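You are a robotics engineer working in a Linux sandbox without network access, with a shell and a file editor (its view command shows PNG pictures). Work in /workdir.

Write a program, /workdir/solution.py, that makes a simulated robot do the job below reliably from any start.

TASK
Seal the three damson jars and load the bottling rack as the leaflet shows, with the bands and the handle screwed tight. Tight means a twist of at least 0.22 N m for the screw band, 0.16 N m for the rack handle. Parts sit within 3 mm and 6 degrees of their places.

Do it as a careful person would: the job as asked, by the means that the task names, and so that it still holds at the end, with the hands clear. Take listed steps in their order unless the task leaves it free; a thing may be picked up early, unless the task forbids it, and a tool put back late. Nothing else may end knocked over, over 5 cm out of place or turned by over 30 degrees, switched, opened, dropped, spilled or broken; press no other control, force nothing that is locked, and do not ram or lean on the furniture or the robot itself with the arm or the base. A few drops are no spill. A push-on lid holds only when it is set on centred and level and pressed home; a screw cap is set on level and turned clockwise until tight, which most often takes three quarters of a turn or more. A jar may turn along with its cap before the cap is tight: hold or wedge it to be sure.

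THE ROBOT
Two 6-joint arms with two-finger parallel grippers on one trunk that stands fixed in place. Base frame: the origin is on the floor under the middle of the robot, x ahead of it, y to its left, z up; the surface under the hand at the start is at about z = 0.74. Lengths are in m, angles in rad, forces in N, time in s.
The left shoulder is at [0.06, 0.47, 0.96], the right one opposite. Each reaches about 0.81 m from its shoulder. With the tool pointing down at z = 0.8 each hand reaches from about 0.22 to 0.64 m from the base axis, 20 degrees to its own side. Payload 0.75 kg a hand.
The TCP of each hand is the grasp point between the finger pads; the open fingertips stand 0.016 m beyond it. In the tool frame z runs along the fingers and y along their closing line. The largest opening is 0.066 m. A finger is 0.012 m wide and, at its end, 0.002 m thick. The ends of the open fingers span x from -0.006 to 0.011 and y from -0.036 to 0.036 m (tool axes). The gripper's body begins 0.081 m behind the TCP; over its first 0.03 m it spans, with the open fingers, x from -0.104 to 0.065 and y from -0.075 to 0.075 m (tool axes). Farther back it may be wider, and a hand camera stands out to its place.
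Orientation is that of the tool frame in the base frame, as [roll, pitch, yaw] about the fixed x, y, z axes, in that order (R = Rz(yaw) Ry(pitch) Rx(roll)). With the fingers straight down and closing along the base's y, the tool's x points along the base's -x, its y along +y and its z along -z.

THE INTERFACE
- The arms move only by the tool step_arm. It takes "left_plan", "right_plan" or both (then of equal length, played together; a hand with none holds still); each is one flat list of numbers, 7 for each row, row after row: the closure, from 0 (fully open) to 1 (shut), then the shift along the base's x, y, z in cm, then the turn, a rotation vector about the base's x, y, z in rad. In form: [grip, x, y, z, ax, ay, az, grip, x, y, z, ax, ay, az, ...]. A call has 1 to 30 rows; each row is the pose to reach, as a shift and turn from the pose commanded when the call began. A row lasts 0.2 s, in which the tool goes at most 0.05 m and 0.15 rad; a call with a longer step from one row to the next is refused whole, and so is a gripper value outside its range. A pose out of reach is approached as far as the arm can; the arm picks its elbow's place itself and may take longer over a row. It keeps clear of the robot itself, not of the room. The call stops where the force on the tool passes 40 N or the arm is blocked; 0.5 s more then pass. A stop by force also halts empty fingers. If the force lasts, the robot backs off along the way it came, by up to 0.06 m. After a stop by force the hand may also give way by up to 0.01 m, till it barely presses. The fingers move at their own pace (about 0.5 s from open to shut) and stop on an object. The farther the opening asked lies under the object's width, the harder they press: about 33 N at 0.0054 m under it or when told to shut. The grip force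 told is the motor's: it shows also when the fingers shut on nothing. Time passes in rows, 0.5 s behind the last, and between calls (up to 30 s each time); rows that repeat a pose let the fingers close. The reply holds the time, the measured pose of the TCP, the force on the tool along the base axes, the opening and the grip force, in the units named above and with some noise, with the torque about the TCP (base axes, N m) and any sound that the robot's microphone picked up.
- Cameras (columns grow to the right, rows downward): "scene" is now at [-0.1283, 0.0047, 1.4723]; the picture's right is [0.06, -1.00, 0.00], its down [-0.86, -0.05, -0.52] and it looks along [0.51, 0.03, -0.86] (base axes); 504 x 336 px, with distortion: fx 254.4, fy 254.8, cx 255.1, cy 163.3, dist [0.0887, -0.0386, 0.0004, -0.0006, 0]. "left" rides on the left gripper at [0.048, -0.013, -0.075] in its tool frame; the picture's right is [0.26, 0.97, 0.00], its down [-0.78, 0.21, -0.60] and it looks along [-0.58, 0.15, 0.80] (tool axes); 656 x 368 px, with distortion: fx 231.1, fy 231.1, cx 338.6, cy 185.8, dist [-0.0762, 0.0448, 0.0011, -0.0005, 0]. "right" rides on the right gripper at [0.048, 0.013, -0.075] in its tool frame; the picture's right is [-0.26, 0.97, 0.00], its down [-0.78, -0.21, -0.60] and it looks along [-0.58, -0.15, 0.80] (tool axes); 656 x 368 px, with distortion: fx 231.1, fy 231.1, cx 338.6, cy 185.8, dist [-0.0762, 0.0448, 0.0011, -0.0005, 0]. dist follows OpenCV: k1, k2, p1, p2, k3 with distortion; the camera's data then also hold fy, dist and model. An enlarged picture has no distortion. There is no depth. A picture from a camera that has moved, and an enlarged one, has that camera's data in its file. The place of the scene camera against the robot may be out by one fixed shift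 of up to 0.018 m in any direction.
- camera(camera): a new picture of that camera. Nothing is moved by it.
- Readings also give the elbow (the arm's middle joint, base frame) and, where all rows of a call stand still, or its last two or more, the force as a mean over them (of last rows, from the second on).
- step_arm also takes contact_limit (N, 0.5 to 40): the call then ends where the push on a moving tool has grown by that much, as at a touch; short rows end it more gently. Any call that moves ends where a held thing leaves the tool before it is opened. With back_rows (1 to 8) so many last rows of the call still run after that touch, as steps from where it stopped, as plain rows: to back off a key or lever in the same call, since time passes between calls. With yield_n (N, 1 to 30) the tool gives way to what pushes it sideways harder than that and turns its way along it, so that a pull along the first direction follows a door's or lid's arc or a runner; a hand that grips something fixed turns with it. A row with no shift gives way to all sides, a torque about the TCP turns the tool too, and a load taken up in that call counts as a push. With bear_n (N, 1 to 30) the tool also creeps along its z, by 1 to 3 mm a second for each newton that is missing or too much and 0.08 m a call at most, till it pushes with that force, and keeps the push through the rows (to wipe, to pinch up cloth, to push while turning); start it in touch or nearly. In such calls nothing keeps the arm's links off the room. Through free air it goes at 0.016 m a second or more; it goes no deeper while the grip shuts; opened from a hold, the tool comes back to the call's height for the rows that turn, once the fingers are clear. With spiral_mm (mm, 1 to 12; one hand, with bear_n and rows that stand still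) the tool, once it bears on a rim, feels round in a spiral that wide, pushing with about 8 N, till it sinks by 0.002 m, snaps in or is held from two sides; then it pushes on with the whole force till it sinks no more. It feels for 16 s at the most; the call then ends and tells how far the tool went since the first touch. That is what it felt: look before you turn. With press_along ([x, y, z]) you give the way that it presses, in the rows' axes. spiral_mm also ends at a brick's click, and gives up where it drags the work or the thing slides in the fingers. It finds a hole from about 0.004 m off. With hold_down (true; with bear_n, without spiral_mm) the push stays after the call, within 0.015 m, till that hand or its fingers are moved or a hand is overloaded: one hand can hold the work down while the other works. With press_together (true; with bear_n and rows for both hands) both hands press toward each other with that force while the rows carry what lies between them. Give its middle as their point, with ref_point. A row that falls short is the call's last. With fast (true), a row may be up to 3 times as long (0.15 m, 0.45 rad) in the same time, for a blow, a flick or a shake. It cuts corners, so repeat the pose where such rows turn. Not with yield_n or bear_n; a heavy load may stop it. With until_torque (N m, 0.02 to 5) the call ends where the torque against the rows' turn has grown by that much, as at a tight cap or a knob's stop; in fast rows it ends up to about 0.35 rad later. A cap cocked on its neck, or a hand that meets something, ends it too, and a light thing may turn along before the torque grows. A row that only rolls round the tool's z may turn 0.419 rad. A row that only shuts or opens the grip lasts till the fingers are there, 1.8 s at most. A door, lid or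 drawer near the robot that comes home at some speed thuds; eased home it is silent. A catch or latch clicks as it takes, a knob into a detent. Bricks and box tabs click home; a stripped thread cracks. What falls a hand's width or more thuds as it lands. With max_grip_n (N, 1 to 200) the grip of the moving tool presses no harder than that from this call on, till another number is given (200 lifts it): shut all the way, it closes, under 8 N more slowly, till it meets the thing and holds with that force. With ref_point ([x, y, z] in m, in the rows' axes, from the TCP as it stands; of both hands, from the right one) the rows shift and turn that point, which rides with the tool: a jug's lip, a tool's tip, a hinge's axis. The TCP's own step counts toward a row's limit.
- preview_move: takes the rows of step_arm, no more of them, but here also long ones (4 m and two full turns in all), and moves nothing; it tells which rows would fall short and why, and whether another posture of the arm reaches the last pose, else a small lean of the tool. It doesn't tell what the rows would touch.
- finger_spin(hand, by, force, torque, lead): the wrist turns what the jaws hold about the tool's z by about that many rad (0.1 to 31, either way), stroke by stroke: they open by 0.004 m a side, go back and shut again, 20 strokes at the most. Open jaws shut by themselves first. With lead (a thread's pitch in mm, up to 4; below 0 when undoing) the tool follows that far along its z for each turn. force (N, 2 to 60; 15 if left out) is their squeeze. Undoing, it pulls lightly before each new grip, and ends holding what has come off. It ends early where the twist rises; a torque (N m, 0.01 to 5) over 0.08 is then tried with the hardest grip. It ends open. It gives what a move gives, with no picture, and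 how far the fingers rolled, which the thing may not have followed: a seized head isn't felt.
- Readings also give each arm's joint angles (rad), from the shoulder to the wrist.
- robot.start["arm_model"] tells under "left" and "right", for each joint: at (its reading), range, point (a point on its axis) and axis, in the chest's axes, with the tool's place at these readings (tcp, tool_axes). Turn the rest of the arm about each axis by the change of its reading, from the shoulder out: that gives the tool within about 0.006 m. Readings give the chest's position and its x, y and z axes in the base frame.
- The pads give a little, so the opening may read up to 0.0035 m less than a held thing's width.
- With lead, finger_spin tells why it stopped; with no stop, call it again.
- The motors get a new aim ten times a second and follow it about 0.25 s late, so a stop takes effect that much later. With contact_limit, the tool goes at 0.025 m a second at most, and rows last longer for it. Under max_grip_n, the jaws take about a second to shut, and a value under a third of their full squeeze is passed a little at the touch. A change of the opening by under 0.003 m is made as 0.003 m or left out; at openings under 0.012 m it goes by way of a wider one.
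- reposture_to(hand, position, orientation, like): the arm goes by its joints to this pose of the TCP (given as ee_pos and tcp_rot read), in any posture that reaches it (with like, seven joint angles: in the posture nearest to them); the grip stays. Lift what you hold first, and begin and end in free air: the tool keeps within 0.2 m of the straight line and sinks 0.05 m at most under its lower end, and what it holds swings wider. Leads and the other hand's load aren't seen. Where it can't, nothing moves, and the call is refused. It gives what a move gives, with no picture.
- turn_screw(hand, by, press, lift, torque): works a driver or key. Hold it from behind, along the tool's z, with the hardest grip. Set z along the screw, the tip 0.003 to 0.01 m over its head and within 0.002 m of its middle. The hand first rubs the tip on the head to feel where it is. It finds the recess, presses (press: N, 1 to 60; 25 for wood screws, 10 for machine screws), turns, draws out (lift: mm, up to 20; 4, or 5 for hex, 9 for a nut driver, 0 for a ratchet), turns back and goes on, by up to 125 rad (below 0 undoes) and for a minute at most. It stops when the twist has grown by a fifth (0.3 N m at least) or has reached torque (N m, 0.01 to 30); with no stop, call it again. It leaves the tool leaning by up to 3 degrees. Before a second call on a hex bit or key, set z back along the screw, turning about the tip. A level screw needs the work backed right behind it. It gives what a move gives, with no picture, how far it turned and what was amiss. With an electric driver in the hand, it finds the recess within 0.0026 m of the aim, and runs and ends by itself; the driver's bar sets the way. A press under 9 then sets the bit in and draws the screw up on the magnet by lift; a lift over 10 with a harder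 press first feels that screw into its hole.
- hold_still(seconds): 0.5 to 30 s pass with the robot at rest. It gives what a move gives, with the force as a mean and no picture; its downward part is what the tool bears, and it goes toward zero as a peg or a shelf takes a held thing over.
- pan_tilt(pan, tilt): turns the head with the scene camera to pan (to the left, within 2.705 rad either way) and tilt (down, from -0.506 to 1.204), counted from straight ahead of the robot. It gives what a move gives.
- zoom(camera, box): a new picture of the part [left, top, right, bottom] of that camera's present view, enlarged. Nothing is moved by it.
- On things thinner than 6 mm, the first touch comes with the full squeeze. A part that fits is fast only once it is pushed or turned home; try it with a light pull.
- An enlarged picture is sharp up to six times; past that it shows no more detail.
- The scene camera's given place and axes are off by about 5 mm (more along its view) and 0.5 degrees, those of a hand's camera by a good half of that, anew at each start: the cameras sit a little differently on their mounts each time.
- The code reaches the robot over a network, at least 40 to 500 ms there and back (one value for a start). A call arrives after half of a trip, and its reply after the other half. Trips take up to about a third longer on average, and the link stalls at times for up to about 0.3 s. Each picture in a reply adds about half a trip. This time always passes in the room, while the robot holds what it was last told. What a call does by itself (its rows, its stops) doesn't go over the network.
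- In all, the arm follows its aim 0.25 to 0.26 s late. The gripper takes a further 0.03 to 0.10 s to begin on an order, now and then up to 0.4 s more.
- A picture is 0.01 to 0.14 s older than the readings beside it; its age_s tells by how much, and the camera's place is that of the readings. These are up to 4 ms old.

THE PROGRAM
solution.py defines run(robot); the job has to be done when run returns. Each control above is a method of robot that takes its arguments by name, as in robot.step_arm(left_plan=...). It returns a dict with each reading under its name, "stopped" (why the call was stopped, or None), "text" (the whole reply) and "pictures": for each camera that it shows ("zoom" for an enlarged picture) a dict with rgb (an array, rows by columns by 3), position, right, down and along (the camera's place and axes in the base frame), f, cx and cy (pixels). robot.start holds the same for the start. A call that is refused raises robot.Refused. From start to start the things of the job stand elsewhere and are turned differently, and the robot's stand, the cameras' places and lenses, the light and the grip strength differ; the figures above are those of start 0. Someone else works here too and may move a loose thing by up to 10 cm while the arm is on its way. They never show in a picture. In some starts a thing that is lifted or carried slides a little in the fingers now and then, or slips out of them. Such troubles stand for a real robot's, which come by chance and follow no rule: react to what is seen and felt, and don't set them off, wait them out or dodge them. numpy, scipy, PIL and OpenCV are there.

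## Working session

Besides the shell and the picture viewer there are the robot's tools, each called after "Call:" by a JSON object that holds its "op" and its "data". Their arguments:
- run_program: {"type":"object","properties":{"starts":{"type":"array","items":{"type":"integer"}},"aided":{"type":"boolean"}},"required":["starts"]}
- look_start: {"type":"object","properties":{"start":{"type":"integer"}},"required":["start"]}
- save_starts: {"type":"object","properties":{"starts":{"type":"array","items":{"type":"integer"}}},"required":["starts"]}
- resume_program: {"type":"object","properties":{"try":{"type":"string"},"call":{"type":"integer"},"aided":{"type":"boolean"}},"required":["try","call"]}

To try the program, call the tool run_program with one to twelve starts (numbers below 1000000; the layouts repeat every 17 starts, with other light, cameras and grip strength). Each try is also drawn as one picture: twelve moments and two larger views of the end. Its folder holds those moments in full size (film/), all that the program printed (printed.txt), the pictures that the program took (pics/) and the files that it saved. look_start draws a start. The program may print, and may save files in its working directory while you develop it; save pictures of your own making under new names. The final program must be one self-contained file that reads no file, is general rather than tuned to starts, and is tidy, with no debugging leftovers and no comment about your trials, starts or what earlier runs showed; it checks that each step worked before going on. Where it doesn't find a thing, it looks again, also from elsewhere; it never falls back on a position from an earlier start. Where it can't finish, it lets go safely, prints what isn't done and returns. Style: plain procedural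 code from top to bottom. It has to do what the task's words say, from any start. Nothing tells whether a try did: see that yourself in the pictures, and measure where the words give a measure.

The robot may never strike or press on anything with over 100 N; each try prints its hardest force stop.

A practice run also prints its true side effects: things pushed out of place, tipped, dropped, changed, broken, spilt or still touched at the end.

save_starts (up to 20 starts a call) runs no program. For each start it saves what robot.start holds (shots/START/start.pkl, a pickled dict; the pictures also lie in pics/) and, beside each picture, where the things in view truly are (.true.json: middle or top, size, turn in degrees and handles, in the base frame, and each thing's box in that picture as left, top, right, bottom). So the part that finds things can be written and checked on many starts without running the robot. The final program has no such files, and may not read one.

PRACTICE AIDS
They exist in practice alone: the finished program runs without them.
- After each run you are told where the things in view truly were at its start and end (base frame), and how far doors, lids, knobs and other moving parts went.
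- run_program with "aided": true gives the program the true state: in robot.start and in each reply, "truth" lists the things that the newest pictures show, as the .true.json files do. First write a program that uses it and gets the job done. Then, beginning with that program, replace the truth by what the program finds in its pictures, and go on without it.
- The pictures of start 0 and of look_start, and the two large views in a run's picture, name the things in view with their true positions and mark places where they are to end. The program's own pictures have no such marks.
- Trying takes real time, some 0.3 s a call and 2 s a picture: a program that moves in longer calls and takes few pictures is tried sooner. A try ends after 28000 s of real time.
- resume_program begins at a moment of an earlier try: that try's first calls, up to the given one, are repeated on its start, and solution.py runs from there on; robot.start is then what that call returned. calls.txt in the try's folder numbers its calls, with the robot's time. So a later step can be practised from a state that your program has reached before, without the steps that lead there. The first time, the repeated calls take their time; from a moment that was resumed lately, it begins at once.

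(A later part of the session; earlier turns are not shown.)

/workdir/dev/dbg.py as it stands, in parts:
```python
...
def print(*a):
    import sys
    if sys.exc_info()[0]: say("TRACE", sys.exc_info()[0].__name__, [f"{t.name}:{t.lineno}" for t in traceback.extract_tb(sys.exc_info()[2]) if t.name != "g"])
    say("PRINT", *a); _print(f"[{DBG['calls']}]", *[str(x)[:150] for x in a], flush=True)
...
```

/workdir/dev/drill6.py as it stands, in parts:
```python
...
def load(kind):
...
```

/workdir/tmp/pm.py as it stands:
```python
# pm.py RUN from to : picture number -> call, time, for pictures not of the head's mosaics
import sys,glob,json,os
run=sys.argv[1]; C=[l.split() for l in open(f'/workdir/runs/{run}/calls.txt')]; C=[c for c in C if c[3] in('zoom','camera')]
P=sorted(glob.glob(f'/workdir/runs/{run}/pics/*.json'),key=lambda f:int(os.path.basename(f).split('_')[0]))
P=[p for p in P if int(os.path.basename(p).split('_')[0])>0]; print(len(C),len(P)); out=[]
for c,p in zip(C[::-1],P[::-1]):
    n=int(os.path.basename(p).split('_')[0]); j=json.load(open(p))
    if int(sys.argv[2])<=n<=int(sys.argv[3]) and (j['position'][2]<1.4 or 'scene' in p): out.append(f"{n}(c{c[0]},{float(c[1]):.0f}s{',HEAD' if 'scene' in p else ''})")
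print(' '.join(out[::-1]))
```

```bash
cd /workdir && cat src/i_hands.py src/k_main.py
```

```text
# ---------------------------------------------------------------- taking and setting down

SQUEEZE = {"ring": 12, "lid": 25}
LEAST_FIT = {"jar": 0.33, "ring": 0.45, "lid": 0.45, "band": 0.45, "held band": 0.63, "handle": 0.55, "thermometer": 0.42,
             "rack": 0.55}


def best_of(fits):
    return max(fits, key=lambda fit: fit["good"])


def refit(view, part, search, spread, reach=0.001, sway=0.0):
    """Find a part again near where it is thought to be; tells whether it is there.

    With sway (rad), it is also tried leaning by that much. A jar shows many rims, and its fit may settle on the wrong ones.
    """
    kind, pose, covers = part["kind"], part["pose"], covers_of(part)
    fit = align([view], [(kind, pose)], spread, search, covers, reach)
    if kind == "jar" and search > 0.003 and fit["good"] < 0.5:
        starts = [shifted(pose, d) for d in lattice(0, 0, [-2, 2, 4])]
        fit = best_of([fit] + [align([view], [(kind, start)], spread, search, covers) for start in starts])
        starts = [shifted(fit["pose"], d) for d in lattice(*3 * [[-2.5, 0, 2.5]])]
        fit = best_of(align([view], [(kind, start)], [0.002] * 6, 0.0, covers) for start in starts)
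    if sway and fit["good"] < 0.8:
        leaning = polish([view], kind, pose, search, sway, covers)
        fit = leaning if leaning["good"] > fit["good"] + 0.1 and leaning["count"] > 0.6 * fit["count"] else fit
    if fit["good"] < LEAST_FIT[kind] or fit["count"] < 40:
        return False
    part["pose"] = plumbed(kind, fit["pose"])
    return True


def see_rack(view):
    """Find the rack again, and with it all that it holds; tells whether it is seen."""
    fit = fit_rack(view, [0.004, 0.004, 0.0015, 0.004, 0.004, 0.02], 0.012, 0.0007)
    seen = fit["good"] >= LEAST_FIT["rack"] and fit["count"] >= 40
    if seen:
        move_rack(fit["pose"])
    return seen


def in_sight(hand, q, kind, pose, near, reach=0.05):
    """The share of a part's edges within reach of a point that a hand's camera would see at readings q."""
    arm = ARM[hand]
    view = dict(arm["lens"], pose=camera_pose(hand, q), tool=tool_pose(hand, q))
    mask_fingers(view, arm["width"])
    held = [(arm["held"]["kind"], compose(view["tool"], arm["held"]["grip"]))] if arm["held"] else []
    covers = [other for other in others_than() if other[1] is not pose]
    every, (P, pixels, _) = seen_edges(view, kind, pose)[0], seen_edges(view, kind, pose, held + covers)
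    seen = P[in_view(view, pixels, 12)]
    return (np.linalg.norm(seen - near, axis=1) < reach).sum() / ((np.linalg.norm(every - near, axis=1) < reach).sum() + 1)


def look_from(hand, tool, rises, part, near, reach=0.05):
    """Take the tool over a pose, by one of the rises, to where its camera has the best view of a part near a point."""
    spheres, choices, steps = tool_spheres(hand), [], np.linspace(-1.2e3, 1.2e3, 7) * reach
    for offset in lattice(steps, steps, 1e3 * np.array(rises)):
        q = joints_for(hand, shifted(tool, offset), 0.02)
        room = gap(arm_spheres(hand, q, spheres), (), 0.016) if q is not None and norm(offset[:2]) < 1.3 * reach else 0
        if room > 0.008:
            steep = unit(camera_pose(hand, q)[0] - near)[2]
            choices.append((in_sight(hand, q, part["kind"], part["pose"], near, reach) + 0.5 * min(steep, 0.85)
                            - 0.1 * norm(offset) / reach - 0.05 * posture_cost(q) + 15 * room, q))
    if not choices:
        raise no_room(f"the {hand} arm cannot get over the {part['kind']}")
    travel(hand, max(choices, key=lambda choice: choice[0])[1])


def stance(hand, pose, grip, skip, rise=0.02):
    tool = best_stance(hand, pose, grip, skip, rise)[1]
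    if tool is None:
        raise no_room(f"the {hand} hand has no room there")
    return tool


def facing(pose, grip, tool):
    """The tool pose for this grip on a part that is turned most nearly like tool."""
    R = pose[1].T @ tool[1] @ grip["pose"][1]
    return tool_at(pose, grip, np.arctan2(R[1, 0] - R[0, 1], R[0, 0] + R[1, 1]))


def holds(hand, grip):
    """Whether the jaws have stopped at the width of this grip."""
    return max(0.0015, grip["width"] - 0.005) < ARM[hand]["width"] < grip["width"] + 0.003


def close_in(hand, tool, pad):
    """Bring the open jaws straight in from close by; gives how far off they end, in units of what is to be expected."""
    settle(hand, shifted(tool, 0.02 * way_out(tool)), pad, [0.0015, 0.0015, 0.003, 0.03], 3)
    glide(hand, shifted(tool, 0.002 * UP), 0.005, free=False)
    return settle(hand, tool, pad, [0.0015, 0.0015, 0.001, 0.03], 5)


def reach_round(hand, part, grip, tool):
    """Look at a part from close by and bring the open jaws round it, the tool being turned about like tool."""
    kind = part["kind"]
    sway = 0.06 if kind in TILTS or part["pose"][1][2, 2] < 0.998 else 0.01
    spread = [0.01, 0.01, 0.004 if part.get("done") else 0.002, sway, sway, sway]
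    park(OTHER[hand])
    set_jaws(hand, grip["opening"])
    for tolerance in (4, 8):
        for distance, search in ((0.06, 0.02), (0.022, 0.004)):
            q = joints_for(hand, shifted(tool, distance * way_out(tool)))
            travel(hand, reachable(hand, shifted(tool, 0.035 * way_out(tool))) if q is None else q)
            if not refit(hand_view(hand, surroundings(kind, part["pose"], search + 0.003)), part, search, spread):
                forget(part)
                raise RuntimeError(f"the {kind} is not where it was")
            tool = facing(part["pose"], grip, tool)
        if close_in(hand, tool, grip["pad"]) < tolerance:
            return
        glide(hand, shifted(tool, 0.03 * way_out(tool)), 0.007, free=False)
    raise RuntimeError(f"the fingers do not get round the {kind}")


def grasp(hand, part, grip, tool, force):
    """Shut the jaws on a part; gives the tool's pose just before they shut. The grip counts as a mishap till all is well."""
    WORLD["mishaps"].append((part["kind"], hand, grip["number"]))
    reach_round(hand, part, grip, tool)
    tool = tool_pose(hand)
    set_jaws(hand, 0, force)
    if not holds(hand, grip):
        raise RuntimeError(f"the jaws have missed the {part['kind']}")
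    return tool


def lift(hand):
    """Raise the held part straight up till it is free of what it was in or round."""
    arm = ARM[hand]
    kind, pose = arm["held"]["kind"], compose(tool_pose(hand), arm["held"]["grip"])
    points = np.vstack([carried(other[1], part_spheres(other[0])) for other in others_than()])[:, :3]
    near = points[np.linalg.norm((points - middle(kind, pose))[:, :2], axis=1) < RADIUS[kind] + 0.005]
    height = max(0.04, near[:, 2].max(initial=0) - TABLE - headroom(carried(pose, part_spheres(kind))) + 0.015)
    drive(hand, [raised(hand, arm["q"], z) for z in np.r_[0.003, 0.008, np.arange(0.015, height, 0.012), height]])


def take(hand, part, grip):
    """Grip a part; the jaws have centred it between them."""
    arm, kind = ARM[hand], part["kind"]
    tool = grasp(hand, part, grip, stance(hand, part["pose"], grip, [part]), SQUEEZE.get(kind, 200))
    p, R = compose(invert(tool), part["pose"])
    centre = p + R[:, 2] * ((grip["pad"] - p) @ R[:, 2])
    square = swing(R[:, 2], R[:, 2] * [1, 0, 1])
    part["grip"] = centre * [1, 0, 1] + grip["pose"][0] * [0, 1, 0] + square @ (p - centre), square @ R
    part["hold"], part["hand"], arm["held"], arm["weight"] = grip, hand, part, WEIGHT[kind]


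def see_foot(view):
    """Learn from a close picture of a long part's foot how it has swung between the fingers."""
    part = ARM[view["hand"]]["held"]
    kind, pose, covers = part["kind"], compose(view["tool"], part["grip"]), covers_of(part)
    pad = view["tool"][0] + view["tool"][1] @ part["hold"]["pad"]
    fit = refine(lambda motion: [(view, None) + seen_edges(view, kind, moved(pose, pad, motion), covers)],
                 pad, [0.0001] * 3 + [0.01] * 3, np.zeros(6), 0.0008)
    part["grip"] = compose(invert(view["tool"]), moved(pose, pad, fit["motion"]))


def see_held(view):
    """Learn how the held part has slid, and swung about the jaws' closing line; tells whether it is seen."""
    part, (p, R) = ARM[view["hand"]]["held"], view["tool"]
    kind, pose, covers = part["kind"].replace("band", "held band"), compose(view["tool"], part["grip"]), covers_of(part)
    if kind == "jar":
        best = align([view], [(kind, pose)], [0.001] * 3 + [0.02] * 3, 0.0, covers)
    else:
        best = {"good": -1.0}
        for swung in (0.0, 0.15, -0.15, 0.3, -0.3, 0.45, -0.45):
            trial = moved(pose, p + R @ part["hold"]["pad"], np.r_[0, 0, 0, swung * R[:, 1]])
            fit = align([view], [(kind, trial)], [0.003] * 3 + [0.06] * 3, 0.007, covers, 0.002)
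            best = fit if fit["good"] > best["good"] + 0.07 else best
            if best["good"] > max(0.65, LEAST_FIT[kind] + 0.07):
                break
    seen = best["good"] > LEAST_FIT[kind] and best["count"] >= 40
    part["pose"] = best["pose"] if seen else pose
    part["grip"] = compose(invert(view["tool"]), part["pose"])
    return seen


def check_grip(hand, points=(), needed=True):
    """See how the part lies in the fingers, in a picture that also shows the points; gives that picture."""
    part = ARM[hand]["held"]
    view = hand_view(hand, np.vstack([surroundings(part["kind"], compose(tool_pose(hand), part["grip"]), 0.01), *points]))
    if not holds(hand, part["hold"]):
        raise RuntimeError(f"the {part['kind']} has slipped")
    if not see_held(view) and needed and part["kind"] != "jar":
        raise RuntimeError(f"the {part['kind']} is not in the fingers as it was")
    return view


def tool_for(hand, pose, like, skip):
    """The tool pose, turned about like this one if it can be, that brings the held part to a pose; or None."""
    part = ARM[hand]["held"]
    grip = dict(part["hold"], pose=part["grip"])
    tool = facing(pose, grip, like)
    if joints_for(hand, tool, 0.01) is not None and angle(tool[1][:, 2], like[1][:, 2]) < 0.15:
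        return tool
    return best_stance(hand, pose, grip, skip)[1]


def height_over(hand, pose):
    return compose(tool_pose(hand), ARM[hand]["held"]["grip"])[0][2] - pose[0][2]


def let_go(hand, opening):
    """Stop pressing, open the jaws and draw them away."""
    arm, tool = ARM[hand], tool_pose(hand)
    if arm["held"]:
        arm["held"].update(pose=compose(tool, arm["held"]["grip"]), hand=None)
    arm["held"], arm["weight"] = None, 0.0
    drive(hand, [arm["q"]], free=False)
    set_jaws(hand, opening)
    glide(hand, shifted(tool, 0.035 * way_out(tool)), 0.007)


def way_down(hand, tool):
    """How far the tool can sink till the held part meets the table or the gripper's body comes close to it."""
    part, body = ARM[hand]["held"], hand_spheres(MAX_OPENING)
    return min(headroom(carried(compose(tool, part["grip"]), part_spheres(part["kind"]))),
               headroom(carried(tool, body[body[:, 3] > 0])) - 0.003)


def release(hand):
    """Lower the held part the last bit on to the table, let go and see how it has come to rest."""
    part, tool = ARM[hand]["held"], tool_pose(hand)
    glide(hand, shifted(tool, -(way_down(hand, tool) + 0.001) * UP), 0.002, free=False)
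    let_go(hand, part["hold"]["opening"])
    view = hand_view(hand, surroundings(part["kind"], part["pose"], 0.02))
    if not refit(view, part, 0.006, [0.005] * 3 + [0.08] * 3) and not inspect(part):
        forget(part)
        raise RuntimeError(f"the {part['kind']} has not stayed where it was put")


def put_down(hand, pose):
    """Lay the held part on the table."""
    part = ARM[hand]["held"]
    tool = stance(hand, pose, part["hold"], [part])
    travel(hand, raised(hand, reachable(hand, tool), 0.05))
    check_grip(hand, needed=False)
    tool = tool_for(hand, pose, tool, [part]) or tool
    glide(hand, shifted(tool, (0.008 - way_down(hand, tool)) * UP))
    release(hand)


def draw_in(hand):
    """Draw a part that is too heavy to lift at this reach towards the shoulder and leave it there; tells whether it did."""
    arm, tool, spheres, ways = ARM[hand], tool_pose(hand), tool_spheres(hand), []

    def strain(q):
        return max(EASY_LOAD, shoulder_load(hand, q, arm["weight"]))

    if strain(arm["q"]) < HARD_LOAD:
        return False
    room = min(0.008, gap(arm_spheres(hand, arm["q"], spheres)) - 0.0005)
    for veer in (0.0, 0.3, -0.3, 0.6, -0.6, 0.9, -0.9):
        way, inward = [arm["q"]], rz(veer) @ unit((SHOULDER[hand] - tool[0]) * [1, 1, 0])
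        while strain(way[-1]) > EASY_LOAD and len(way) < 60:
            q = joints_for(hand, shifted(tool, 0.002 * len(way) * inward + 0.004 * UP))
            if q is None or gap(arm_spheres(hand, q, spheres)) < room:
                break
            way.append(q)
        ways.append(way)
    way = min(ways, key=lambda way: strain(way[-1]))
    if len(way) < 10:
        return False
    drive(hand, way[1:], free=False)
    release(hand)
    return True


def back_off():
    """After something went wrong: get the hands clear, keeping hold of what is still in them."""
    for hand, arm in ARM.items():
        if arm["held"] and not holds(hand, arm["held"]["hold"]):
            forget(arm["held"])
            arm["held"], arm["weight"] = None, 0.0
        if not arm["held"] and arm["closure"] == 1:
            set_jaws(hand, arm["width"] + 0.012)
        if arm["lost"]:
            recover_command(hand)
        height = tool_pose(hand)[0][2] - TABLE
        if arm["held"] and height < 0.26:
            lift(hand)
        elif height < 0.2:
            drive(hand, [raised(hand, arm["q"], z) for z in (0.01, 0.025, 0.045)])


# ---------------------------------------------------------------- the job

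MOST_FAILURES = 10


def empty_hands():
    """Put down what the hands hold; where a grip leaves no room for that, the part is let go just over the table."""
    for hand, arm in ARM.items():
        part = arm["held"]
        if part:
            poses = [(shifted(pose, z * UP), 1e3 * z) for pose in resting_poses(part) for z in (0.0, 0.012, 0.024)]
            put_down(hand, min(poses, key=lambda pair: best_stance(hand, pair[0], part["hold"], [part])[0] + pair[1])[0])


def untightened(kind):
    """The parts of this kind that are in their places but still have to be screwed tight."""
    return [part for part in WORLD["parts"] if part["kind"] == kind in TIGHT and part.get("done") and not part.get("tight")]


def make_move(kind):
    """Bring a part of this kind, or one that is in its way, one move further."""
    part, (hand, number), goal = next_move(kind)
    take(hand, part, grips(part["kind"])[number])
    if not draw_in(hand):
        lift(hand)
        (put_in if isinstance(goal, int) else put_down)(hand, goal)
    WORLD["mishaps"].pop()


def take_stock(kind, wary):
    """Empty the hands and see where everything is, parts of this kind in the rack included."""
    back_off()
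    empty_hands()
    if "head error" not in WORLD:
        get_bearings()
    view = survey(wary)
    adopt(view, kind)
    search_table(view, wary)


def load(kind):
    """Put all parts of a kind in their places; after a failure, look at everything anew and go on."""
    failures, in_doubt = 0, missing(kind)
    for _ in range(50):
        if not untightened(kind) and not open_places(kind):
            return
        try:
            if in_doubt:
                take_stock(kind, "table" in WORLD)
                in_doubt = False
            if untightened(kind):
                screw(untightened(kind)[0])
            elif open_places(kind):
                make_move(kind)
            WORLD["grazing"] = 0.0
        except Exception as trouble:
            failures, in_doubt = failures + 1, True
            if failures > MOST_FAILURES:
                raise
            print(f"Trying again: {trouble}.")
    raise RuntimeError(f"the {kind} does not get to its place")


def finish_safely():
    """Put down what is still held and take the hands out of the way."""
    for _ in range(4):
        try:
            back_off()
            empty_hands()
            for hand in SIDE:
                park(hand)
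            return
        except Exception as trouble:
            print(f"While clearing up: {trouble}.")


def run(robot):
    to_do = list(STEPS)
    try:
        start_arms(robot)
        order("pan_tilt", pan=0.08, tilt=0.9)
        while to_do:
            load(to_do[0])
            to_do.pop(0)
        twists = [f"{part['kind']} {part['twist']:.2f}" for part in WORLD["parts"] if part.get("tight")]
        print(f"The rack is loaded. Twists felt (N m): {', '.join(twists)}.")
    except Exception as trouble:
        print(f"Giving up: {trouble}. Not done: {', '.join(to_do)}.")
    finish_safely()
```

```bash
cd /workdir && cat src/j_steps.py
```

```text
# ---------------------------------------------------------------- putting parts in their places

# How far (m) a part may be off its seat's middle and still go in.
PLAY = {"jar": 0.002, "lid": 0.001, "band": 0.0012, "handle": 0.0006, "thermometer": 0.0015}
# How far (m) it is aimed towards the shoulder, from where the way down is widest.
INWARD = {"lid": 0.0005, "band": 0.00075, "handle": 0.0004}
# Where it is tried, one after the other, in units of that play.
TRIES = [np.zeros(3)] * 2 + [r * heading(a) for r, n in ((1.1, 4), (2.0, 8)) for a in np.arange(n) * 2 * np.pi / n]
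JIGGLES = [np.zeros(3)] + [0.0025 * heading(a) for a in np.arange(7) * 4 * np.pi / 7]


def foot_of(place):
    """Points round a place in the rack, whose picture shows enough of the rack to locate it."""
    p, R = WORLD["rack"]["pose"]
    return p + R @ PLACES[place] + lattice([-40, 40], [-40, 40], [0, 26])


def see_seat(view, kind, place):
    """Locate the rack and then, more exactly, the part that one of this kind goes on; tells whether it is found."""
    base, by_rack = base_of(kind, place), see_rack(view)
    if base is WORLD["rack"]:
        return by_rack
    if by_rack:
        return refit(view, base, 0.003, [0.0015, 0.0015, 0.0006] + [0.004] * 3, 0.0007) or kind in FLAT
    return refit(view, base, 0.008, [0.004, 0.004, 0.001] + [0.004] * 3, 0.0007)


def look_over(hand, place, tool, rises, close=False):
    """Hold the part over its seat, by one of the rises, and see both; gives the tool pose that seats it."""
    part = ARM[hand]["held"]
    kind, base = part["kind"], base_of(part["kind"], place)
    rim, foot = seat_of(kind, place)[0] + DEPTH[kind] * UP, foot_of(place)
    for look in ((rises, base, rim, 0.018 if close else 0.05), (rises + 0.04, WORLD["rack"], foot.mean(0), 0.1)):
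        look_from(hand, tool, *look)
        view = check_grip(hand, np.vstack([foot, rim + lattice([-35, 35], [-35, 35], 0)]))
        if see_seat(view, kind, place):
            break
    else:
        raise RuntimeError(f"the {base['kind']} is not where it was")
    if close:
        rim = seat_of(kind, place)[0] + DEPTH[kind] * UP
        ends = np.array([rim, part["pose"][0]])[:, None] + lattice([-18, 18], [-18, 18], [-14, 10])
        view = hand_view(hand, ends.reshape(-1, 3))
        refit(view, base, 0.0, [0.001, 0.001, 0.0002, 0.0005, 0.0005, 0.002], 0.0005)
        see_foot(view)
    tool = tool_for(hand, seat_of(kind, place), tool, [part] + stack(place))
    if tool is None:
        raise RuntimeError(f"the {kind} cannot be put in as it lies in the fingers")
    return tool


def lower(hand, tool, seat):
    """Lower the held part into its seat; tells whether it has got down.

    It passes the rim by the shoulder alone, whose scatter does not take it off its way. A band that is over the lid may
    still catch on the ring, and is jiggled past it.
    """
    arm, kind = ARM[hand], ARM[hand]["held"]["kind"]
    foot, rim, slack = arm["held"]["grip"][0], DEPTH[kind], [PLAY[kind] / 3, PLAY[kind] / 3, 0.002, 0.02]
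    tool = shifted(tool, INWARD.get(kind, 0.0) * unit((SHOULDER[hand] - tool[0]) * [1, 1, 0]))
    travel(hand, reachable(hand, shifted(tool, (rim + 0.009) * UP)))
    way = jacobian(hand, arm["q"], foot)[:3, 1]
    settle(hand, shifted(tool, rim * UP + 0.005 * way / way[2]), foot, slack, 24, way / way[2])
    passed = rim - (0.005 if kind == "band" else 0.002)
    over, stalls = height_over(hand, seat) - passed, 0
    while over > 0 and stalls < 2:
        depth = min(over + 0.002, 0.0045 if stalls else 0.009)
        drive(hand, [arm["q"] - np.eye(6)[1] * share * depth / way[2] for share in (0.4, 0.7, 1)], free=False)
        before, over = over, height_over(hand, seat) - passed
        stalls += before - over < 0.7 * depth
    for offset in [] if over > 0 else JIGGLES if kind == "band" else JIGGLES[:1]:
        glide(hand, shifted(tool, offset - 0.002 * UP), 0.004, free=False)
        if height_over(hand, seat) < (0.012 if kind == "jar" else 0.003):
            return True
    return False


def in_place(part, place):
    """Whether a part is level and down in its seat, where the seat itself centres it; beside it, it is farther off."""
    off, beside = part["pose"][0] - seat_of(part["kind"], place)[0], 0.012 if part["kind"] in LONG else 0.007
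    return norm(off[:2]) < beside and off[2] < 0.0035 and angle(part["pose"][1][:, 2], UP) < 0.09


def hold_over_lip(hand, tool, place):
    """A ring is let go just over its jar's lip, since the finger inside it cannot follow it down."""
    lip = base_of("ring", place)["pose"][0][2] + HEIGHT["jar"]
    tool = shifted(tool, (lip + 0.0007 - TABLE - headroom(carried(tool, tool_spheres(hand)))) * UP)
    glide(hand, shifted(tool, 0.006 * UP))
    settle(hand, tool, ARM[hand]["held"]["grip"][0], [0.0003, 0.0003, 0.0015, 0.02], 12)


def see_leaning(view, band, place):
    """Find a band that leans far over to one side of its seat; tells whether it is found."""
    seat, shifts = seat_of("band", place), lattice(*3 * [np.linspace(-8, 8, 9)])
    poses = [moved(seat, seat[0] - 0.07 * UP, np.r_[0.006 * UP, 0.38 * heading(a)]) for a in np.arange(24) * np.pi / 12]
    matches = [best_shift([view], "band", pose, shifts, 0.002, covers_of(band)) for pose in poses]
    band["pose"] = max(matches, key=lambda match: match[0])[1]
    return refit(view, band, 0.004, [0.003] * 3 + [0.08] * 3, 0.001, 0.15)


def sits(hand, part, place):
    """Look whether a part that was let go sits level and centred in its place."""
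    kind = part["kind"]
    part["pose"] = seat = seat_of(kind, place)
    top = seat[0] + HEIGHT[kind] * UP
    if in_sight(hand, ARM[hand]["q"], kind, seat, top) < 0.75:
        look_from(hand, tool_pose(hand), (0.0, 0.025), part, top)
    view = hand_view(hand, np.vstack([surroundings(kind, seat, 0.015), foot_of(place)]))
    see_rack(view)
    part["pose"], sway = seat_of(kind, place), 0.005 if kind == "jar" else 0.08
    seen = refit(view, part, 0.003 if kind == "jar" else 0.007, [0.003] * 3 + [sway] * 3, 0.001, 0.3 * (kind in FLAT))
    if not (seen or kind == "band" and see_leaning(view, part, place)):
        raise RuntimeError(f"the {kind} is not seen in its place")
    return in_place(part, place)


def centre_ring(ring, place):
    """Push a ring that hangs on its jar's lip to the middle, between the jaws, so that it drops; gives the hand."""
    jar, off = base_of("ring", place), unit((ring["pose"][0] - seat_of("ring", place)[0]) * [1, 1, 0])
    choices, spheres = [], hand_spheres(MAX_OPENING)
    for hand, grip, spin in itertools.product(SIDE, grips("jar"), spins(jar["pose"])):
        grip = dict(grip, pose=shifted(grip["pose"], -0.009 * grip["pose"][1][:, 2]))
        tool = tool_at(jar["pose"], grip, spin)
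        cost = stance_cost(hand, tool, spheres, [ring] + stack(place)) + abs(grip["lean"]) - 8 * abs(tool[1][:, 1] @ off)
        choices.append((cost, hand, grip, tool))
    cost, hand, grip, tool = min(choices, key=lambda choice: choice[0])
    if cost == np.inf:
        raise no_room("the ring cannot be centred")
    park(OTHER[hand])
    set_jaws(hand, MAX_OPENING)
    travel(hand, reachable(hand, shifted(tool, 0.035 * way_out(tool))))
    before = jar["pose"][0]
    see_rack(hand_view(hand, foot_of(place)))
    if close_in(hand, shifted(tool, jar["pose"][0] - before), grip["pad"]) < 5:
        set_jaws(hand, 0.05, 10)
    let_go(hand, MAX_OPENING)
    return hand


def straighten(band, place):
    """Take a jar that has stuck leaning in its cup by its band, raise it off the rim and stand it up; gives the hand."""
    seat, skip, choices = seat_of("band", place), [band] + stack(place), []
    for hand, grip, spin in itertools.product(SIDE, grips("band"), spins(band["pose"])):
        tool = tool_at(band["pose"], grip, spin)
        cost = sum(stance_cost(hand, pose, hand_spheres(MAX_OPENING), skip) for pose in (tool, facing(seat, grip, tool)))
        choices.append((cost + grip["cost"] + 2 * abs(grip["lean"]) + mishaps("band", hand, grip), hand, grip, tool))
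    cost, hand, grip, tool = min(choices, key=lambda choice: choice[0])
    if cost == np.inf:
        raise no_room("the leaning jar cannot be taken")
    tool = grasp(hand, band, grip, tool, 200)
    standing, lean = facing(seat, grip, tool), band["pose"][1][:, 2] * [1, 1, 0]
    for pose, offset in ((tool, 0.012 * UP), (standing, 0.008 * UP + 0.006 * lean), (standing, -0.005 * UP)):
        glide(hand, shifted(pose, offset), 0.003, push=press(-WEIGHT["jar"]), free=False)
    let_go(hand, grip["opening"])
    WORLD["mishaps"].pop()
    return hand


def accept(hand, part, place):
    """Note a part as done if it sits in its place, or can be made to."""
    mend = centre_ring if part["kind"] == "ring" else straighten if (part["kind"], place) in WORLD["wrenched"] else None
    for attempt in range(5 if mend else 1):
        hand = mend(part, place) if attempt else hand
        if sits(hand, part, place):
            part.update(place=place, done=True)
            return True
    return False


def put_in(hand, place):
    """Put the held part in its place, let go and check it."""
    part = ARM[hand]["held"]
    kind = part["kind"]
    tool = stance(hand, seat_of(kind, place), part["hold"], [part] + stack(place), DEPTH[kind] + 0.015)
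    if BASE[kind] == "rack":
        tool = look_over(hand, place, tool, np.array([0.11, 0.13]) - SEAT[kind])
    for offset in TRIES:
        rises = DEPTH[kind] + np.array([0.01, 0.02] if kind in LONG else [0.018, 0.035, 0.055])
        tool = look_over(hand, place, tool, rises, kind in LONG)
        if kind == "ring":
            hold_over_lip(hand, tool, place)
            break
        if lower(hand, shifted(tool, PLAY[kind] * offset), seat_of(kind, place)):
            if kind == "jar" or check_grip(hand, needed=False) and in_place(part, place):
                break
        glide(hand, shifted(tool, (DEPTH[kind] + 0.008) * UP), 0.004, free=False)
    else:
        raise RuntimeError(f"the {kind} does not go into its place")
    let_go(hand, part["hold"]["opening"])
    if not accept(hand, part, place):
        raise RuntimeError(f"the {kind} does not sit right")


def shows(view, kind, place):
    """Whether the head's view has this kind's colour, if it has one, in a place; a lid shows by hiding its ring."""
    if kind == "lid":
        return not shows(view, "ring", place)
    others = [other for other in others_than(*stack(place)) if other[0] == kind]
    inside = silhouette(view, [(kind, seat_of(kind, place))]) & ~view["mask"] & ~silhouette(view, others)
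    return kind not in colours(view) or colours(view)[kind][inside].sum() > 0.12 * inside.sum()


def adopt(view, kind):
    """Have a close look at the places that are thought to be empty, but may hold a missing part of this kind.

    One that sits askew there is loose, and will be put in anew, unless it is a band that is fast on its jar.
    """
    for place in open_places(kind):
        if missing(kind) and shows(view, kind, place):
            part = {"kind": kind, "pose": seat_of(kind, place)}
            WORLD["parts"].append(part)
            top = part["pose"][0] + HEIGHT[kind] * UP
            choices = [(hand, q) for hand in SIDE for q in viewpoints(hand, top, 0.17, 0.115)]
            hand, q = min(choices, key=lambda choice: posture_cost(choice[1]))
            park(OTHER[hand])
            travel(hand, q)
            try:
                if not accept(hand, part, place) and (kind, place) in WORLD["wrenched"]:
                    forget(part)
            except RuntimeError:
                forget(part)
                back_off()


# ---------------------------------------------------------------- screwing tight

# The twist (N m) to stop at, the least that will do if it is felt three times, and over how many steps a twist is taken.
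# The readings are noisy and hold the wrist's friction, the more so for a tool that leans; hence the wide margins.
TIGHT = {"band": (0.35, 0.29, 1), "handle": (0.34, 0.245, 3)}
LEAN_DOUBT = {"band": 0.17, "handle": 0.0}  # N m per rad of lean
RUNNING_GRIP = {"band": 200, "handle": 14}  # N
SINKING = {"band": 0.02, "handle": 0.003}  # m: where the fingers sink farther in a stroke, they slip on a part that is home
BEARING_DOWN = {"band": 0.0004, "handle": 0.0}  # m a step: a jar that is not kept down hangs in the thread and turns along
BAND_THREAD = 15.0  # rad: more than a band is turned before it meets the lid, while its jar turns along now and then
WRENCH_STEPS = {"band": (13, 0.06), "handle": (36, 0.02)}  # how many there are in a try, and of how many rad


def twist(reply, hand, axis):
    """The torque that the part puts up against a clockwise turn."""
    return float(np.dot(reply[hand + "_wrist_torque"], axis))


def strokes(part):
    """For each hand and grip that can turn a seated part, the tool poses of its longest stroke; the best first."""
    kind, skip, pose = part["kind"], stack(part["place"]), (part["pose"][0], EYE)
    for bend, least in ((STEADY_BEND, 7), (0.0, 4)):
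        found = [(hand, grip, best_stroke(hand, pose, grip, skip, bend)) for hand in SIDE for grip in grips(kind)
                 if 0 <= grip["lean"] < 0.8 and grip["cost"] < 1]
        found = [stroke for stroke in found if len(stroke[2]) >= least]
        if found:
            return sorted(found, key=lambda one: -len(one[2]) * (1 - one[1]["lean"]) * 0.6 ** mishaps(kind, *one[:2]))
    raise no_room(f"the {kind} cannot be turned")


def run_down(part, most):
    """Turn a part on by one stroke, of most rad at the most; gives how far, and whether it has met resistance."""
    hand, grip, tools = strokes(part)[0]
    tool = grasp(hand, part, grip, tools[0], RUNNING_GRIP[part["kind"]])
    centre, turned, heights, resists = part["pose"][0], 0.0, [], False
    for steps in np.array_split(np.arange(1, len(tools)), (len(tools) + 2) // 4):
        levels = tool_pose(hand)[0][2] - tool[0][2] - BEARING_DOWN[part["kind"]] * (1 + steps - steps[0])
        path = [joints_for(hand, moved(tool, centre, np.r_[z * UP, -step * STROKE_STEP * UP])) for step, z in zip(steps, levels)]
        if turned > most or resists or any(q is None for q in path):
            break
        reply, turned = drive(hand, path, press(4), free=False), steps[-1] * STROKE_STEP
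        heights.append(tool_pose(hand)[0][2])
        resists = twist(reply, hand, UP) > 0.12 + 0.3 * grip["lean"] or heights[0] - heights[-1] > SINKING[part["kind"]]
    let_go(hand, grip["opening"])
    WORLD["mishaps"].pop()
    return turned, resists


def wrenched(part, tool, side, step, wedged=True):
    """The tool's pose and the part's axis after so many steps of tightening.

    A jar would turn along with its band, so it is tilted towards one of the jaws (side) till it wedges in its cup.
    """
    pivot = np.r_[part["pose"][0][:2], TABLE + 0.015]
    tilt = np.radians(min(10.5 + 0.45 * step, 15)) if wedged and part["kind"] == "band" else 0.0
    hinge = side * unit(cross(UP, rz(-0.3) @ tool[1][:, 1]))
    pose = moved(tool, pivot, np.r_[0, 0, 0, -step * WRENCH_STEPS[part["kind"]][1] * UP])
    return moved(pose, pivot, np.r_[0.03 * np.sin(min(tilt, 0.12)) * UP, tilt * hinge]), turn(tilt * hinge) @ UP


def wrench_stance(part):
    """The hand, grip, tool pose and side with most room for tightening.

    A jar is best tilted towards the rack's middle, and towards the jaw at +y: else its band tends to roll off the pads.
    """
    inward, skip, choices = (WORLD["rack"]["pose"][0] - part["pose"][0]) * [1, 1, 0], stack(part["place"]), []
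    for hand, grip, tools in strokes(part)[:4]:
        spheres = hand_spheres(grip["width"])
        for tool, side in itertools.product(tools[1:-1], (1, -1)):
            steps = np.arange(4) * min(8, WRENCH_STEPS[part["kind"]][0] // 3)
            costs = [stance_cost(hand, wrenched(part, tool, side, step)[0], spheres, skip, rise=0.005) for step in steps]
            toward = side * rz(-0.3) @ tool[1][:, 1] @ inward / norm(CUPS[0])
            cost = np.minimum(costs, [np.inf, 24, 12, 6]).mean() + 0.8 * (side < 0)
            choices.append((cost + 2 * grip["lean"] - toward + mishaps(part["kind"], hand, grip), hand, grip, tool, side))
    cost, *best = min(choices, key=lambda choice: choice[0])
    if cost == np.inf:
        raise no_room(f"the {part['kind']} cannot be tightened")
    return best


def wrench(hand, part, tool, side, doubt):
    """Turn the gripped part on in small steps till its twist is reached, and stand it up again; gives the twists felt.

    The try ends early where the hand is carried farther over than it was sent, as by a jar that is coming out of its
    wedge, or where it strays along the pads, as from a band that is rolling out of them.
    """
    (enough, _, count), readings, twists, strays = TIGHT[part["kind"]], [], [0.0], []
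    for step in range(WRENCH_STEPS[part["kind"]][0]):
        pose, axis = wrenched(part, tool, side, step)
        q = joints_for(hand, pose)
        if twists[-1] > enough or q is None or gap(arm_spheres(hand, q, tool_spheres(hand)), stack(part["place"])) < 0:
            break
        readings.append(twist(glide(hand, pose, 0.004, push=press(8), free=False), hand, axis) - doubt)
        strays.append(tool_pose(hand)[0] - pose[0])
        if strays[-1] @ unit(axis * [1, 1, 0]) > 0.0035:
            break
        twists.append(sum(readings[1:][-count:]) / count)
        if part["kind"] == "band" and abs((strays[-1] - strays[0]) @ pose[1][:, 0]) > 0.0048:
            break
    q = joints_for(hand, wrenched(part, tool, side, max(0, len(readings) - 2), False)[0])
    glide(hand, tool if q is None else tool_pose(hand, q), 0.004, free=False)
    return twists


def tighten(part):
    """Make one try at tightening a part; gives the hand and the twists felt.

    The jaws are asked to shut no farther than their full squeeze takes: if they slip off, they do not knock the jar over.
    """
    kind, (hand, grip, tool, side) = part["kind"], wrench_stance(part)
    tool = grasp(hand, part, grip, tool, 200)
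    if kind == "band":
        WORLD["wrenched"].add((kind, part["place"]))
        set_jaws(hand, grip["width"] - 0.008)
    try:
        twists = wrench(hand, part, tool, side, LEAN_DOUBT[kind] * grip["lean"])
    except RuntimeError:
        set_jaws(hand, grip["opening"])
        raise
    let_go(hand, grip["opening"])
    WORLD["mishaps"].pop()
    return hand, twists


def screw(part):
    """Screw a band or the handle down and tight, and see that it is level and has gone down its thread."""
    kind, place, highest = part["kind"], part["place"], []
    left = BAND_THREAD if kind == "band" else 40.0
    for _ in range(16):
        turned, resists = run_down(part, left)
        left -= turned
        if resists or left < 0.2:
            (hand, twists), left = tighten(part), max(left, 2.5)
            if not accept(hand, part, place):
                raise RuntimeError(f"the {kind} sits askew")
            down = kind == "handle" or part["pose"][0][2] < seat_of(kind, place)[0][2] - 0.002
            highest = sorted(highest + twists)[-3:] if down else []
            if down and (highest[-1] > TIGHT[kind][0] or sum(highest) / 3 > TIGHT[kind][1]):
                part.update(tight=True, twist=highest[-1])
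                return
    raise RuntimeError(f"the {kind} does not get tight")
```

```bash
cd /workdir && cat tmp/mont.py; python3 tmp/mont.py 053_start233 3 430 698,703,705,712,732,734,737,739,744; ls runs/053_start233/pics | sed -n '1480,1560p' | grep png | tr '\n' ' '
```

```text
# mont.py RUN cols width id,id,...  -> tmp/a.png
import sys,glob,cv2,numpy as np
run,cols,w=sys.argv[1],int(sys.argv[2]),int(sys.argv[3]); T=[]
for i in sys.argv[4].split(','):
    f=glob.glob(f'/workdir/runs/{run}/pics/{int(i):03d}_*.png')[0]; im=cv2.imread(f); im=cv2.resize(im,(w,w*368//656),interpolation=cv2.INTER_AREA)
    cv2.putText(im,i,(4,16),0,0.55,(0,255,255),2); T.append(im)
T+=[0*T[0]]*(-len(T)%cols)
cv2.imwrite('/workdir/tmp/a.png',np.vstack([np.hstack(T[i:i+cols]) for i in range(0,len(T),cols)]))
```

View /workdir/tmp/a.png

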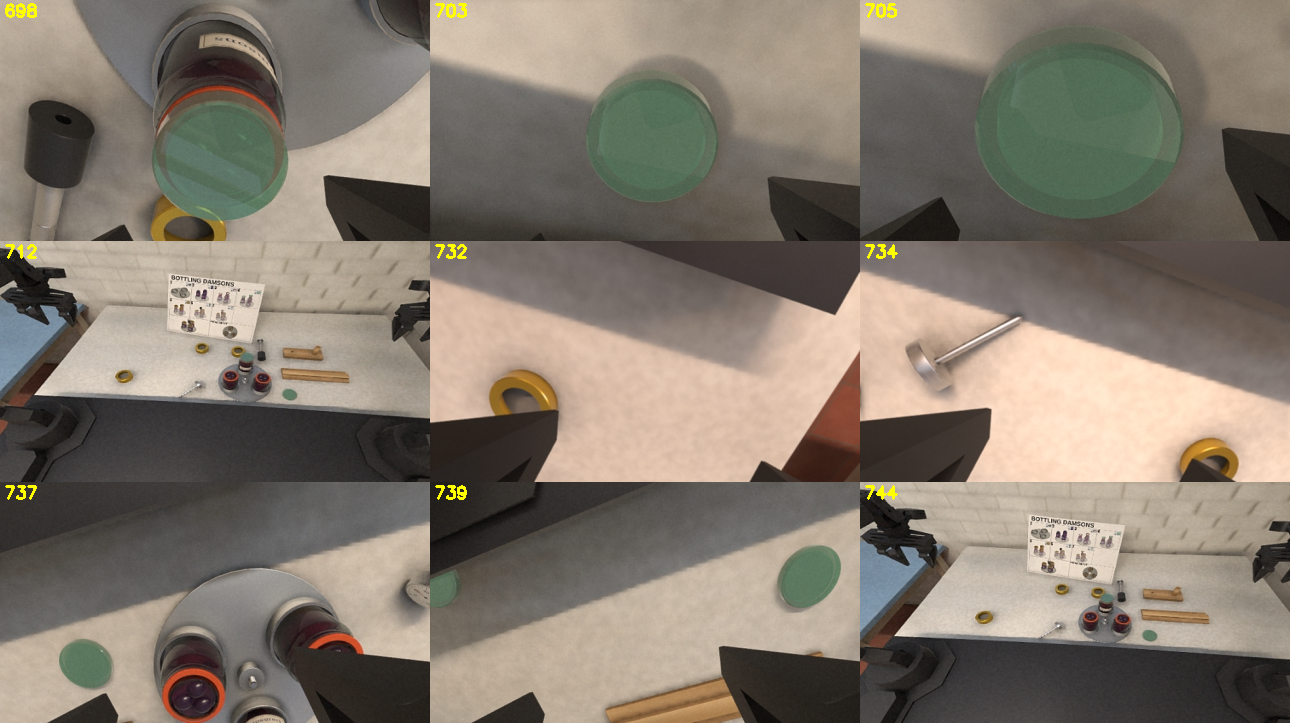

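```bash
cd /workdir && cat src/g_find.py | sed -n 215,410p
```

```text
        if kind in colours(view):
            inside &= ~silhouette(view, covers)
            share = colours(view)[kind][inside & ~view["mask"]].sum() / (inside.sum() + 1)
            shares.append(share / (0.2 if kind in ("ring", "handle") else 0.4))
        else:
            shares.append(1.25 - 2 * sum(colour[inside].sum() for colour in colours(view).values()) / (inside.sum() + 1))
    axis = fit["pose"][1][:, 2]
    if kind == "ring":
        face_on = max(abs(unit(fit["centre"] - view["pose"][0]) @ axis) for view in views)
        shares = np.minimum(shares, min(face_on / 0.3, 0.9 + 0.1 * axis[2] ** 8))
    return fit["good"] * min(1.0, np.mean(shares), fit["count"] / 40)


def candidates(view, kind, fallen=False):
    """Fits of a part to the view wherever it may be, the most convincing first."""
    covers = known("jar", "handle", "band", "thermometer") if kind in FLAT else known("jar")
    searched = unexplained(view) if kind == "thermometer" else view
    matches = [match for place in clues(searched, kind)
               for match in hunt([searched], kind, fallen, place, CLUE[kind][3] / 1e3, [0.0], covers)[:3]]
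    if kind not in colours(view):
        matches = sorted(matches, key=lambda match: -match[0])[:15]
    height, sway = (0.004, 0.1) if kind in TILTS or fallen else (0.012, 0.03) if kind == "rack" else (0.0003, 0.002)
    spread = [0.01, 0.01, height, sway, sway, 0.1]
    fits = [align([view], [(kind, pose)], spread, 0.0, covers, CLUE[kind][3] / 1e4) for _, pose in matches]
    for fit in fits:
        fit["quality"] = quality([view], kind, fit, covers)
    return sorted(fits, key=lambda fit: -fit["quality"])


def plumbed(kind, pose):
    """A jar that seems to lean a little stands upright."""
    return (middle(kind, pose) - HEIGHT[kind] / 2 * UP, EYE) if kind == "jar" and pose[1][2, 2] > 0.96 else pose


def inspect(part):
    """Look at a part that may lie in any way from two sides; tells whether it is there."""
    kind, views = part["kind"], []
    target = middle(kind, part["pose"])
    choices = [(hand, q, unit(camera_pose(hand, q)[0] - target)) for hand in SIDE if ARM[hand]["held"] is None
               for q in viewpoints(hand, target, 0.25, 0.115)]
    for _ in range(2 if choices else 0):
        hand, q, _ = min(choices, key=lambda c: posture_cost(c[1]) - 2 * c[2][2] - sum(
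            6 * min(0.7, angle(c[2], view["pose"][0] - target)) + (view["hand"] == c[0]) for view in views))
        park(OTHER[hand])
        travel(hand, q)
        views.append(hand_view(hand, target + 1e3 * (HEIGHT[kind] / 2 + 0.04) * lattice([-1, 1], [-1, 1], 0)))
        mask_robot(views[-1])
    if not views:
        return False
    covers = [(other, pose) for other, pose in others_than(part) if other != "ring"]
    clue = part["pose"][0] + part["pose"][1][:, 2] * CLUE[kind][0] / 1e3
    poses = [part["pose"]] + [pose for fallen in {False, lying(kind, part["pose"])}
                              for _, pose in hunt(views, kind, fallen, clue, 0.027, np.arange(0, 41, 4), covers)[:4]]
    fits = [polish(views, kind, pose, 0.007, 0.3 if kind in FLAT else 0.12, covers) for pose in poses]
    score, fit = max(((quality(views, kind, fit, covers), fit) for fit in fits), key=lambda pair: pair[0])
    part["pose"] = plumbed(kind, fit["pose"])
    return score > WORLD["strictness"] * (0.3 if kind in ("jar", "band") and not lying(kind, part["pose"]) else 0.4)


def missing(kind):
    return COUNT[kind] - sum(part["kind"] == kind for part in WORLD["parts"])


def laid_flat(view, pose):
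    """A level ring lies on its rest or else on the table, which settles how far along the line of sight it is."""
    ray = pose[0] - view["pose"][0]
    high, low = (pose[0] + ray * (TABLE + z - pose[0][2]) / ray[2] for z in (0.018, 0.0))
    return high if gap_to_boxes(np.r_[high, 0][None], "ring rest") < 0.012 else low, EYE


def at_open_seat(view, kind, centre):
    """Whether what the view shows at this point may rather be a part that sits in a place thought to be empty."""
    eye = view["pose"][0]
    return any(norm(cross(unit(centre - eye), middle(kind, seat_of(kind, place)) - eye)) < 0.025 for place in open_places(kind))


def gather(view, kind, wary, fallen=False):
    """Add the missing parts of a kind that this view shows; when wary, even those that should simply stand are inspected."""
    tried = [middle(kind, pose) for _, pose in known(kind)]
    for fit in candidates(view, kind, fallen) if missing(kind) else ():
        new = all(norm(fit["centre"] - centre) > 1.4 * RADIUS[kind] for centre in tried)
        likely = fit["quality"] > WORLD["strictness"] * (0.5 if kind in ("ring", "thermometer") else 0.33)
        if missing(kind) and new and likely and (fallen or not at_open_seat(view, kind, fit["centre"])):
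            part = {"kind": kind, "pose": fit["pose"]}
            WORLD["parts"].append(part)
            tried.append(fit["centre"])
            if kind == "ring" and abs(fit["pose"][1][2, 2]) > 0.995 and not wary:
                part["pose"] = laid_flat(view, fit["pose"])
            elif (wary or kind in TILTS) and not inspect(part):
                forget(part)


def sweep():
    """Views from the hands over all of the table, beginning where the robot's deck hides it from the head."""
    for x in (0.27, 0.44, 0.61):
        for hand, y in (("left", 0.5), ("left", 0.22), ("right", -0.08), ("right", -0.38)):
            target = np.array([x, y, TABLE])
            choices = viewpoints(hand, target, 0.32, 0.15, 400)
            if choices:
                park(OTHER[hand])
                travel(hand, min(choices, key=lambda q: norm(turn_of(tool_pose(hand, q)[1] @ DOWN.T) * [1, 0.6, 1.5])))
                view = hand_view(hand, target + lattice([-100, 100], [-150, 150], 0))
                mask_robot(view)
                mask_leaflet(view)
                yield view


def table_view():
    view = scene_view()
    view["pose"] = compose(WORLD.get("head error", (np.zeros(3), EYE)), view["pose"])
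    mask_robot(view)
    WORLD["boxes"].pop("leaflet", None)
    find_leaflet(view)
    mask_leaflet(view)
    return view


def find_rack(view):
    """The rack's pose, from this view or else from the hands."""
    for view in itertools.chain([view], sweep()):
        fits = candidates(view, "rack")
        if fits and fits[0]["quality"] > (0.4 if "rack" in WORLD else 0.5):
            return levelled(fits[0]["pose"])
    raise RuntimeError("the rack is not found")


def fit_rack(view, spread, search, reach):
    """The rack's fit near where it is thought to be, or a clearly better one that has it dragged farther or turned."""
    rack, wide = WORLD["rack"], np.array(spread) * [3, 3, 1, 1, 1, 7]
    best = fit = align([view], [("rack", levelled(rack["pose"]))], spread, search, covers_of(rack), reach)
    pose, count = rack["pose"], fit["count"]
    for search, roll in ((0.03, 0.2), (0.01, 0.08)):
        fit = align([view], [("rack", levelled(pose))], wide, search, covers_of(rack), reach, roll)
        pose, fit["good"] = fit["pose"], fit["good"] - 0.06
        best = fit if fit["good"] > best["good"] and fit["count"] > 0.7 * count else best
    return best


def get_bearings():
    """Find the rack, and by it learn the errors of both arms and of the head's camera."""
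    WORLD["parts"], sightings = [], []
    WORLD["rack"] = rack = {"kind": "rack", "pose": find_rack(table_view()), "done": True}
    WORLD["parts"].append(rack)
    for hand in SIDE:
        calibrate_arm(hand, sightings)
    view = scene_view()
    mask_robot(view)
    fit = align([view], [("rack", rack["pose"])], [0.015] * 3 + [0.009] * 3, 0.04, reach=0.003)
    if fit["good"] < 0.5:
        raise RuntimeError("the head does not see the rack where the hands did")
    WORLD["head error"] = compose(rack["pose"], invert(fit["pose"]))


def gone(view, part):
    """Whether a loose part is plainly no longer where it was."""
    kind, covers = part["kind"], others_than(part)
    shown = in_view(view, seen_edges(view, kind, part["pose"], covers)[1]).sum()
    fit = align([view], [(kind, part["pose"])], [0.005, 0.005, 0.0003] + [0.01] * 3, 0.008, covers)
    seen = quality([view], kind, fit, covers) > 0.35 and norm(fit["motion"][:3]) < 0.009
    return not seen and shown > 0.6 * len(seen_edges(view, kind, part["pose"])[1])


def survey(wary):
    """See from the head where the rack is, which parts have gone and where the missing ones are; gives that view."""
    view, rack = table_view(), WORLD["rack"]
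    move_rack(levelled(rack["pose"]))
    fit = fit_rack(view, [0.005, 0.005, 0.001, 0.002, 0.002, 0.03], 0.015, 0.001)
    if fit["good"] < 0.45:
        p, R = find_rack(view)
        move_rack((p, max((R @ rz(k * 2 * np.pi / 3) for k in range(3)), key=lambda R: R[:, 0] @ rack["pose"][1][:, 0])))
    elif norm((fit["pose"][0] - rack["pose"][0])[:2]) > 0.003 or angle(fit["pose"][1][:, 0], rack["pose"][1][:, 0]) > 0.04:
        move_rack(levelled(fit["pose"]))
    find_stands(view)
    for part in loose():
        if at_open_seat(view, part["kind"], middle(part["kind"], part["pose"])) or gone(view, part):
            forget(part)
    for kind in COUNT:
        gather(view, kind, wary)
    return view


def search_table(view, wary):
    """Look for the parts that the head's view has not given, also with the hands, and note how far the table reaches.

    A jar that is missing may have fallen over. After a search in vain, the next one settles for poorer matches.
    """
    if wary:
        gather(view, "jar", wary, True)
    for view in sweep() if any(missing(kind) for kind in COUNT) else ():
        for kind, fallen in [(kind, False) for kind in COUNT] + [("jar", True)] * wary:
            gather(view, kind, wary, fallen)
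        if not any(missing(kind) for kind in COUNT):
            break
    WORLD["strictness"] = max(0.5, 0.8 * WORLD["strictness"]) if any(missing(kind) for kind in COUNT) else 1.0
    feet = [middle(*part) for part in others_than()] + [box[0][0] for spans in WORLD["boxes"].values() for box in spans]
    WORLD["table"] = cv2.convexHull(np.float32([*WORLD.get("table", ()), *np.array(feet)[:, :2]])).reshape(-1, 2)
```

```bash
cd /workdir && cat > tmp/gp.py <<'E'
# gp.py RUN id,id..: where green blobs lie on the table, by the given camera data
import sys,glob,json,cv2,numpy as np
run=sys.argv[1]
for i in sys.argv[2].split(','):
    f=glob.glob(f'/workdir/runs/{run}/pics/{int(i):03d}_*.png')[0]; im=cv2.imread(f).astype(int); j=json.load(open(f[:-4]+'.json'))
    m=((im[...,1]-im[...,2]>18)&(im[...,1]-im[...,0]>5)).astype(np.uint8)
    n,l,s,c=cv2.connectedComponentsWithStats(m); out=[]
    for k in range(1,n):
        if s[k,4]>60:
            d=np.array(j['along'])+np.array(j['right'])*(c[k,0]-j['cx'])/j['f']+np.array(j['down'])*(c[k,1]-j['cy'])/j['f']
            p=np.array(j['position']); out.append((p+d*(0.748-p[2])/d[2])[:2].round(3).tolist())
    print(i,f.split('_')[-1],np.round(j['position'],3),np.round(j['along'],2),out)
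E
python3 tmp/gp.py 053_start233 703,705,739; python3 tmp/pm.py 053_start233 760 1000 | cut -c1-900; ls runs/053_start233/pics | grep png | sed -n '699,712p' | tr '\n' ' '
```

```text
703 zoom.png [ 0.299 -0.495  0.882] [-0.72 -0.2  -0.67] [[0.231, -0.509]]
705 zoom.png [ 0.295 -0.498  0.842] [-0.73 -0.19 -0.66] [[0.233, -0.51], [0.234, -0.535]]
739 zoom.png [ 0.188 -0.376  1.052] [ 0.55 -0.2  -0.81] [[0.284, -0.243], [0.174, -0.565]]
498 498
765(c714,1594s) 767(c716,1596s) 777(c726,1613s,HEAD) 797(c746,1628s) 799(c748,1632s) 802(c751,1643s) 804(c753,1645s) 812(c761,1663s) 819(c768,1674s) 823(c772,1680s) 826(c775,1690s,HEAD) 845(c794,1702s,HEAD) 864(c813,1713s,HEAD) 883(c832,1724s,HEAD) 902(c851,1736s,HEAD) 921(c870,1747s,HEAD) 940(c889,1759s,HEAD)
```

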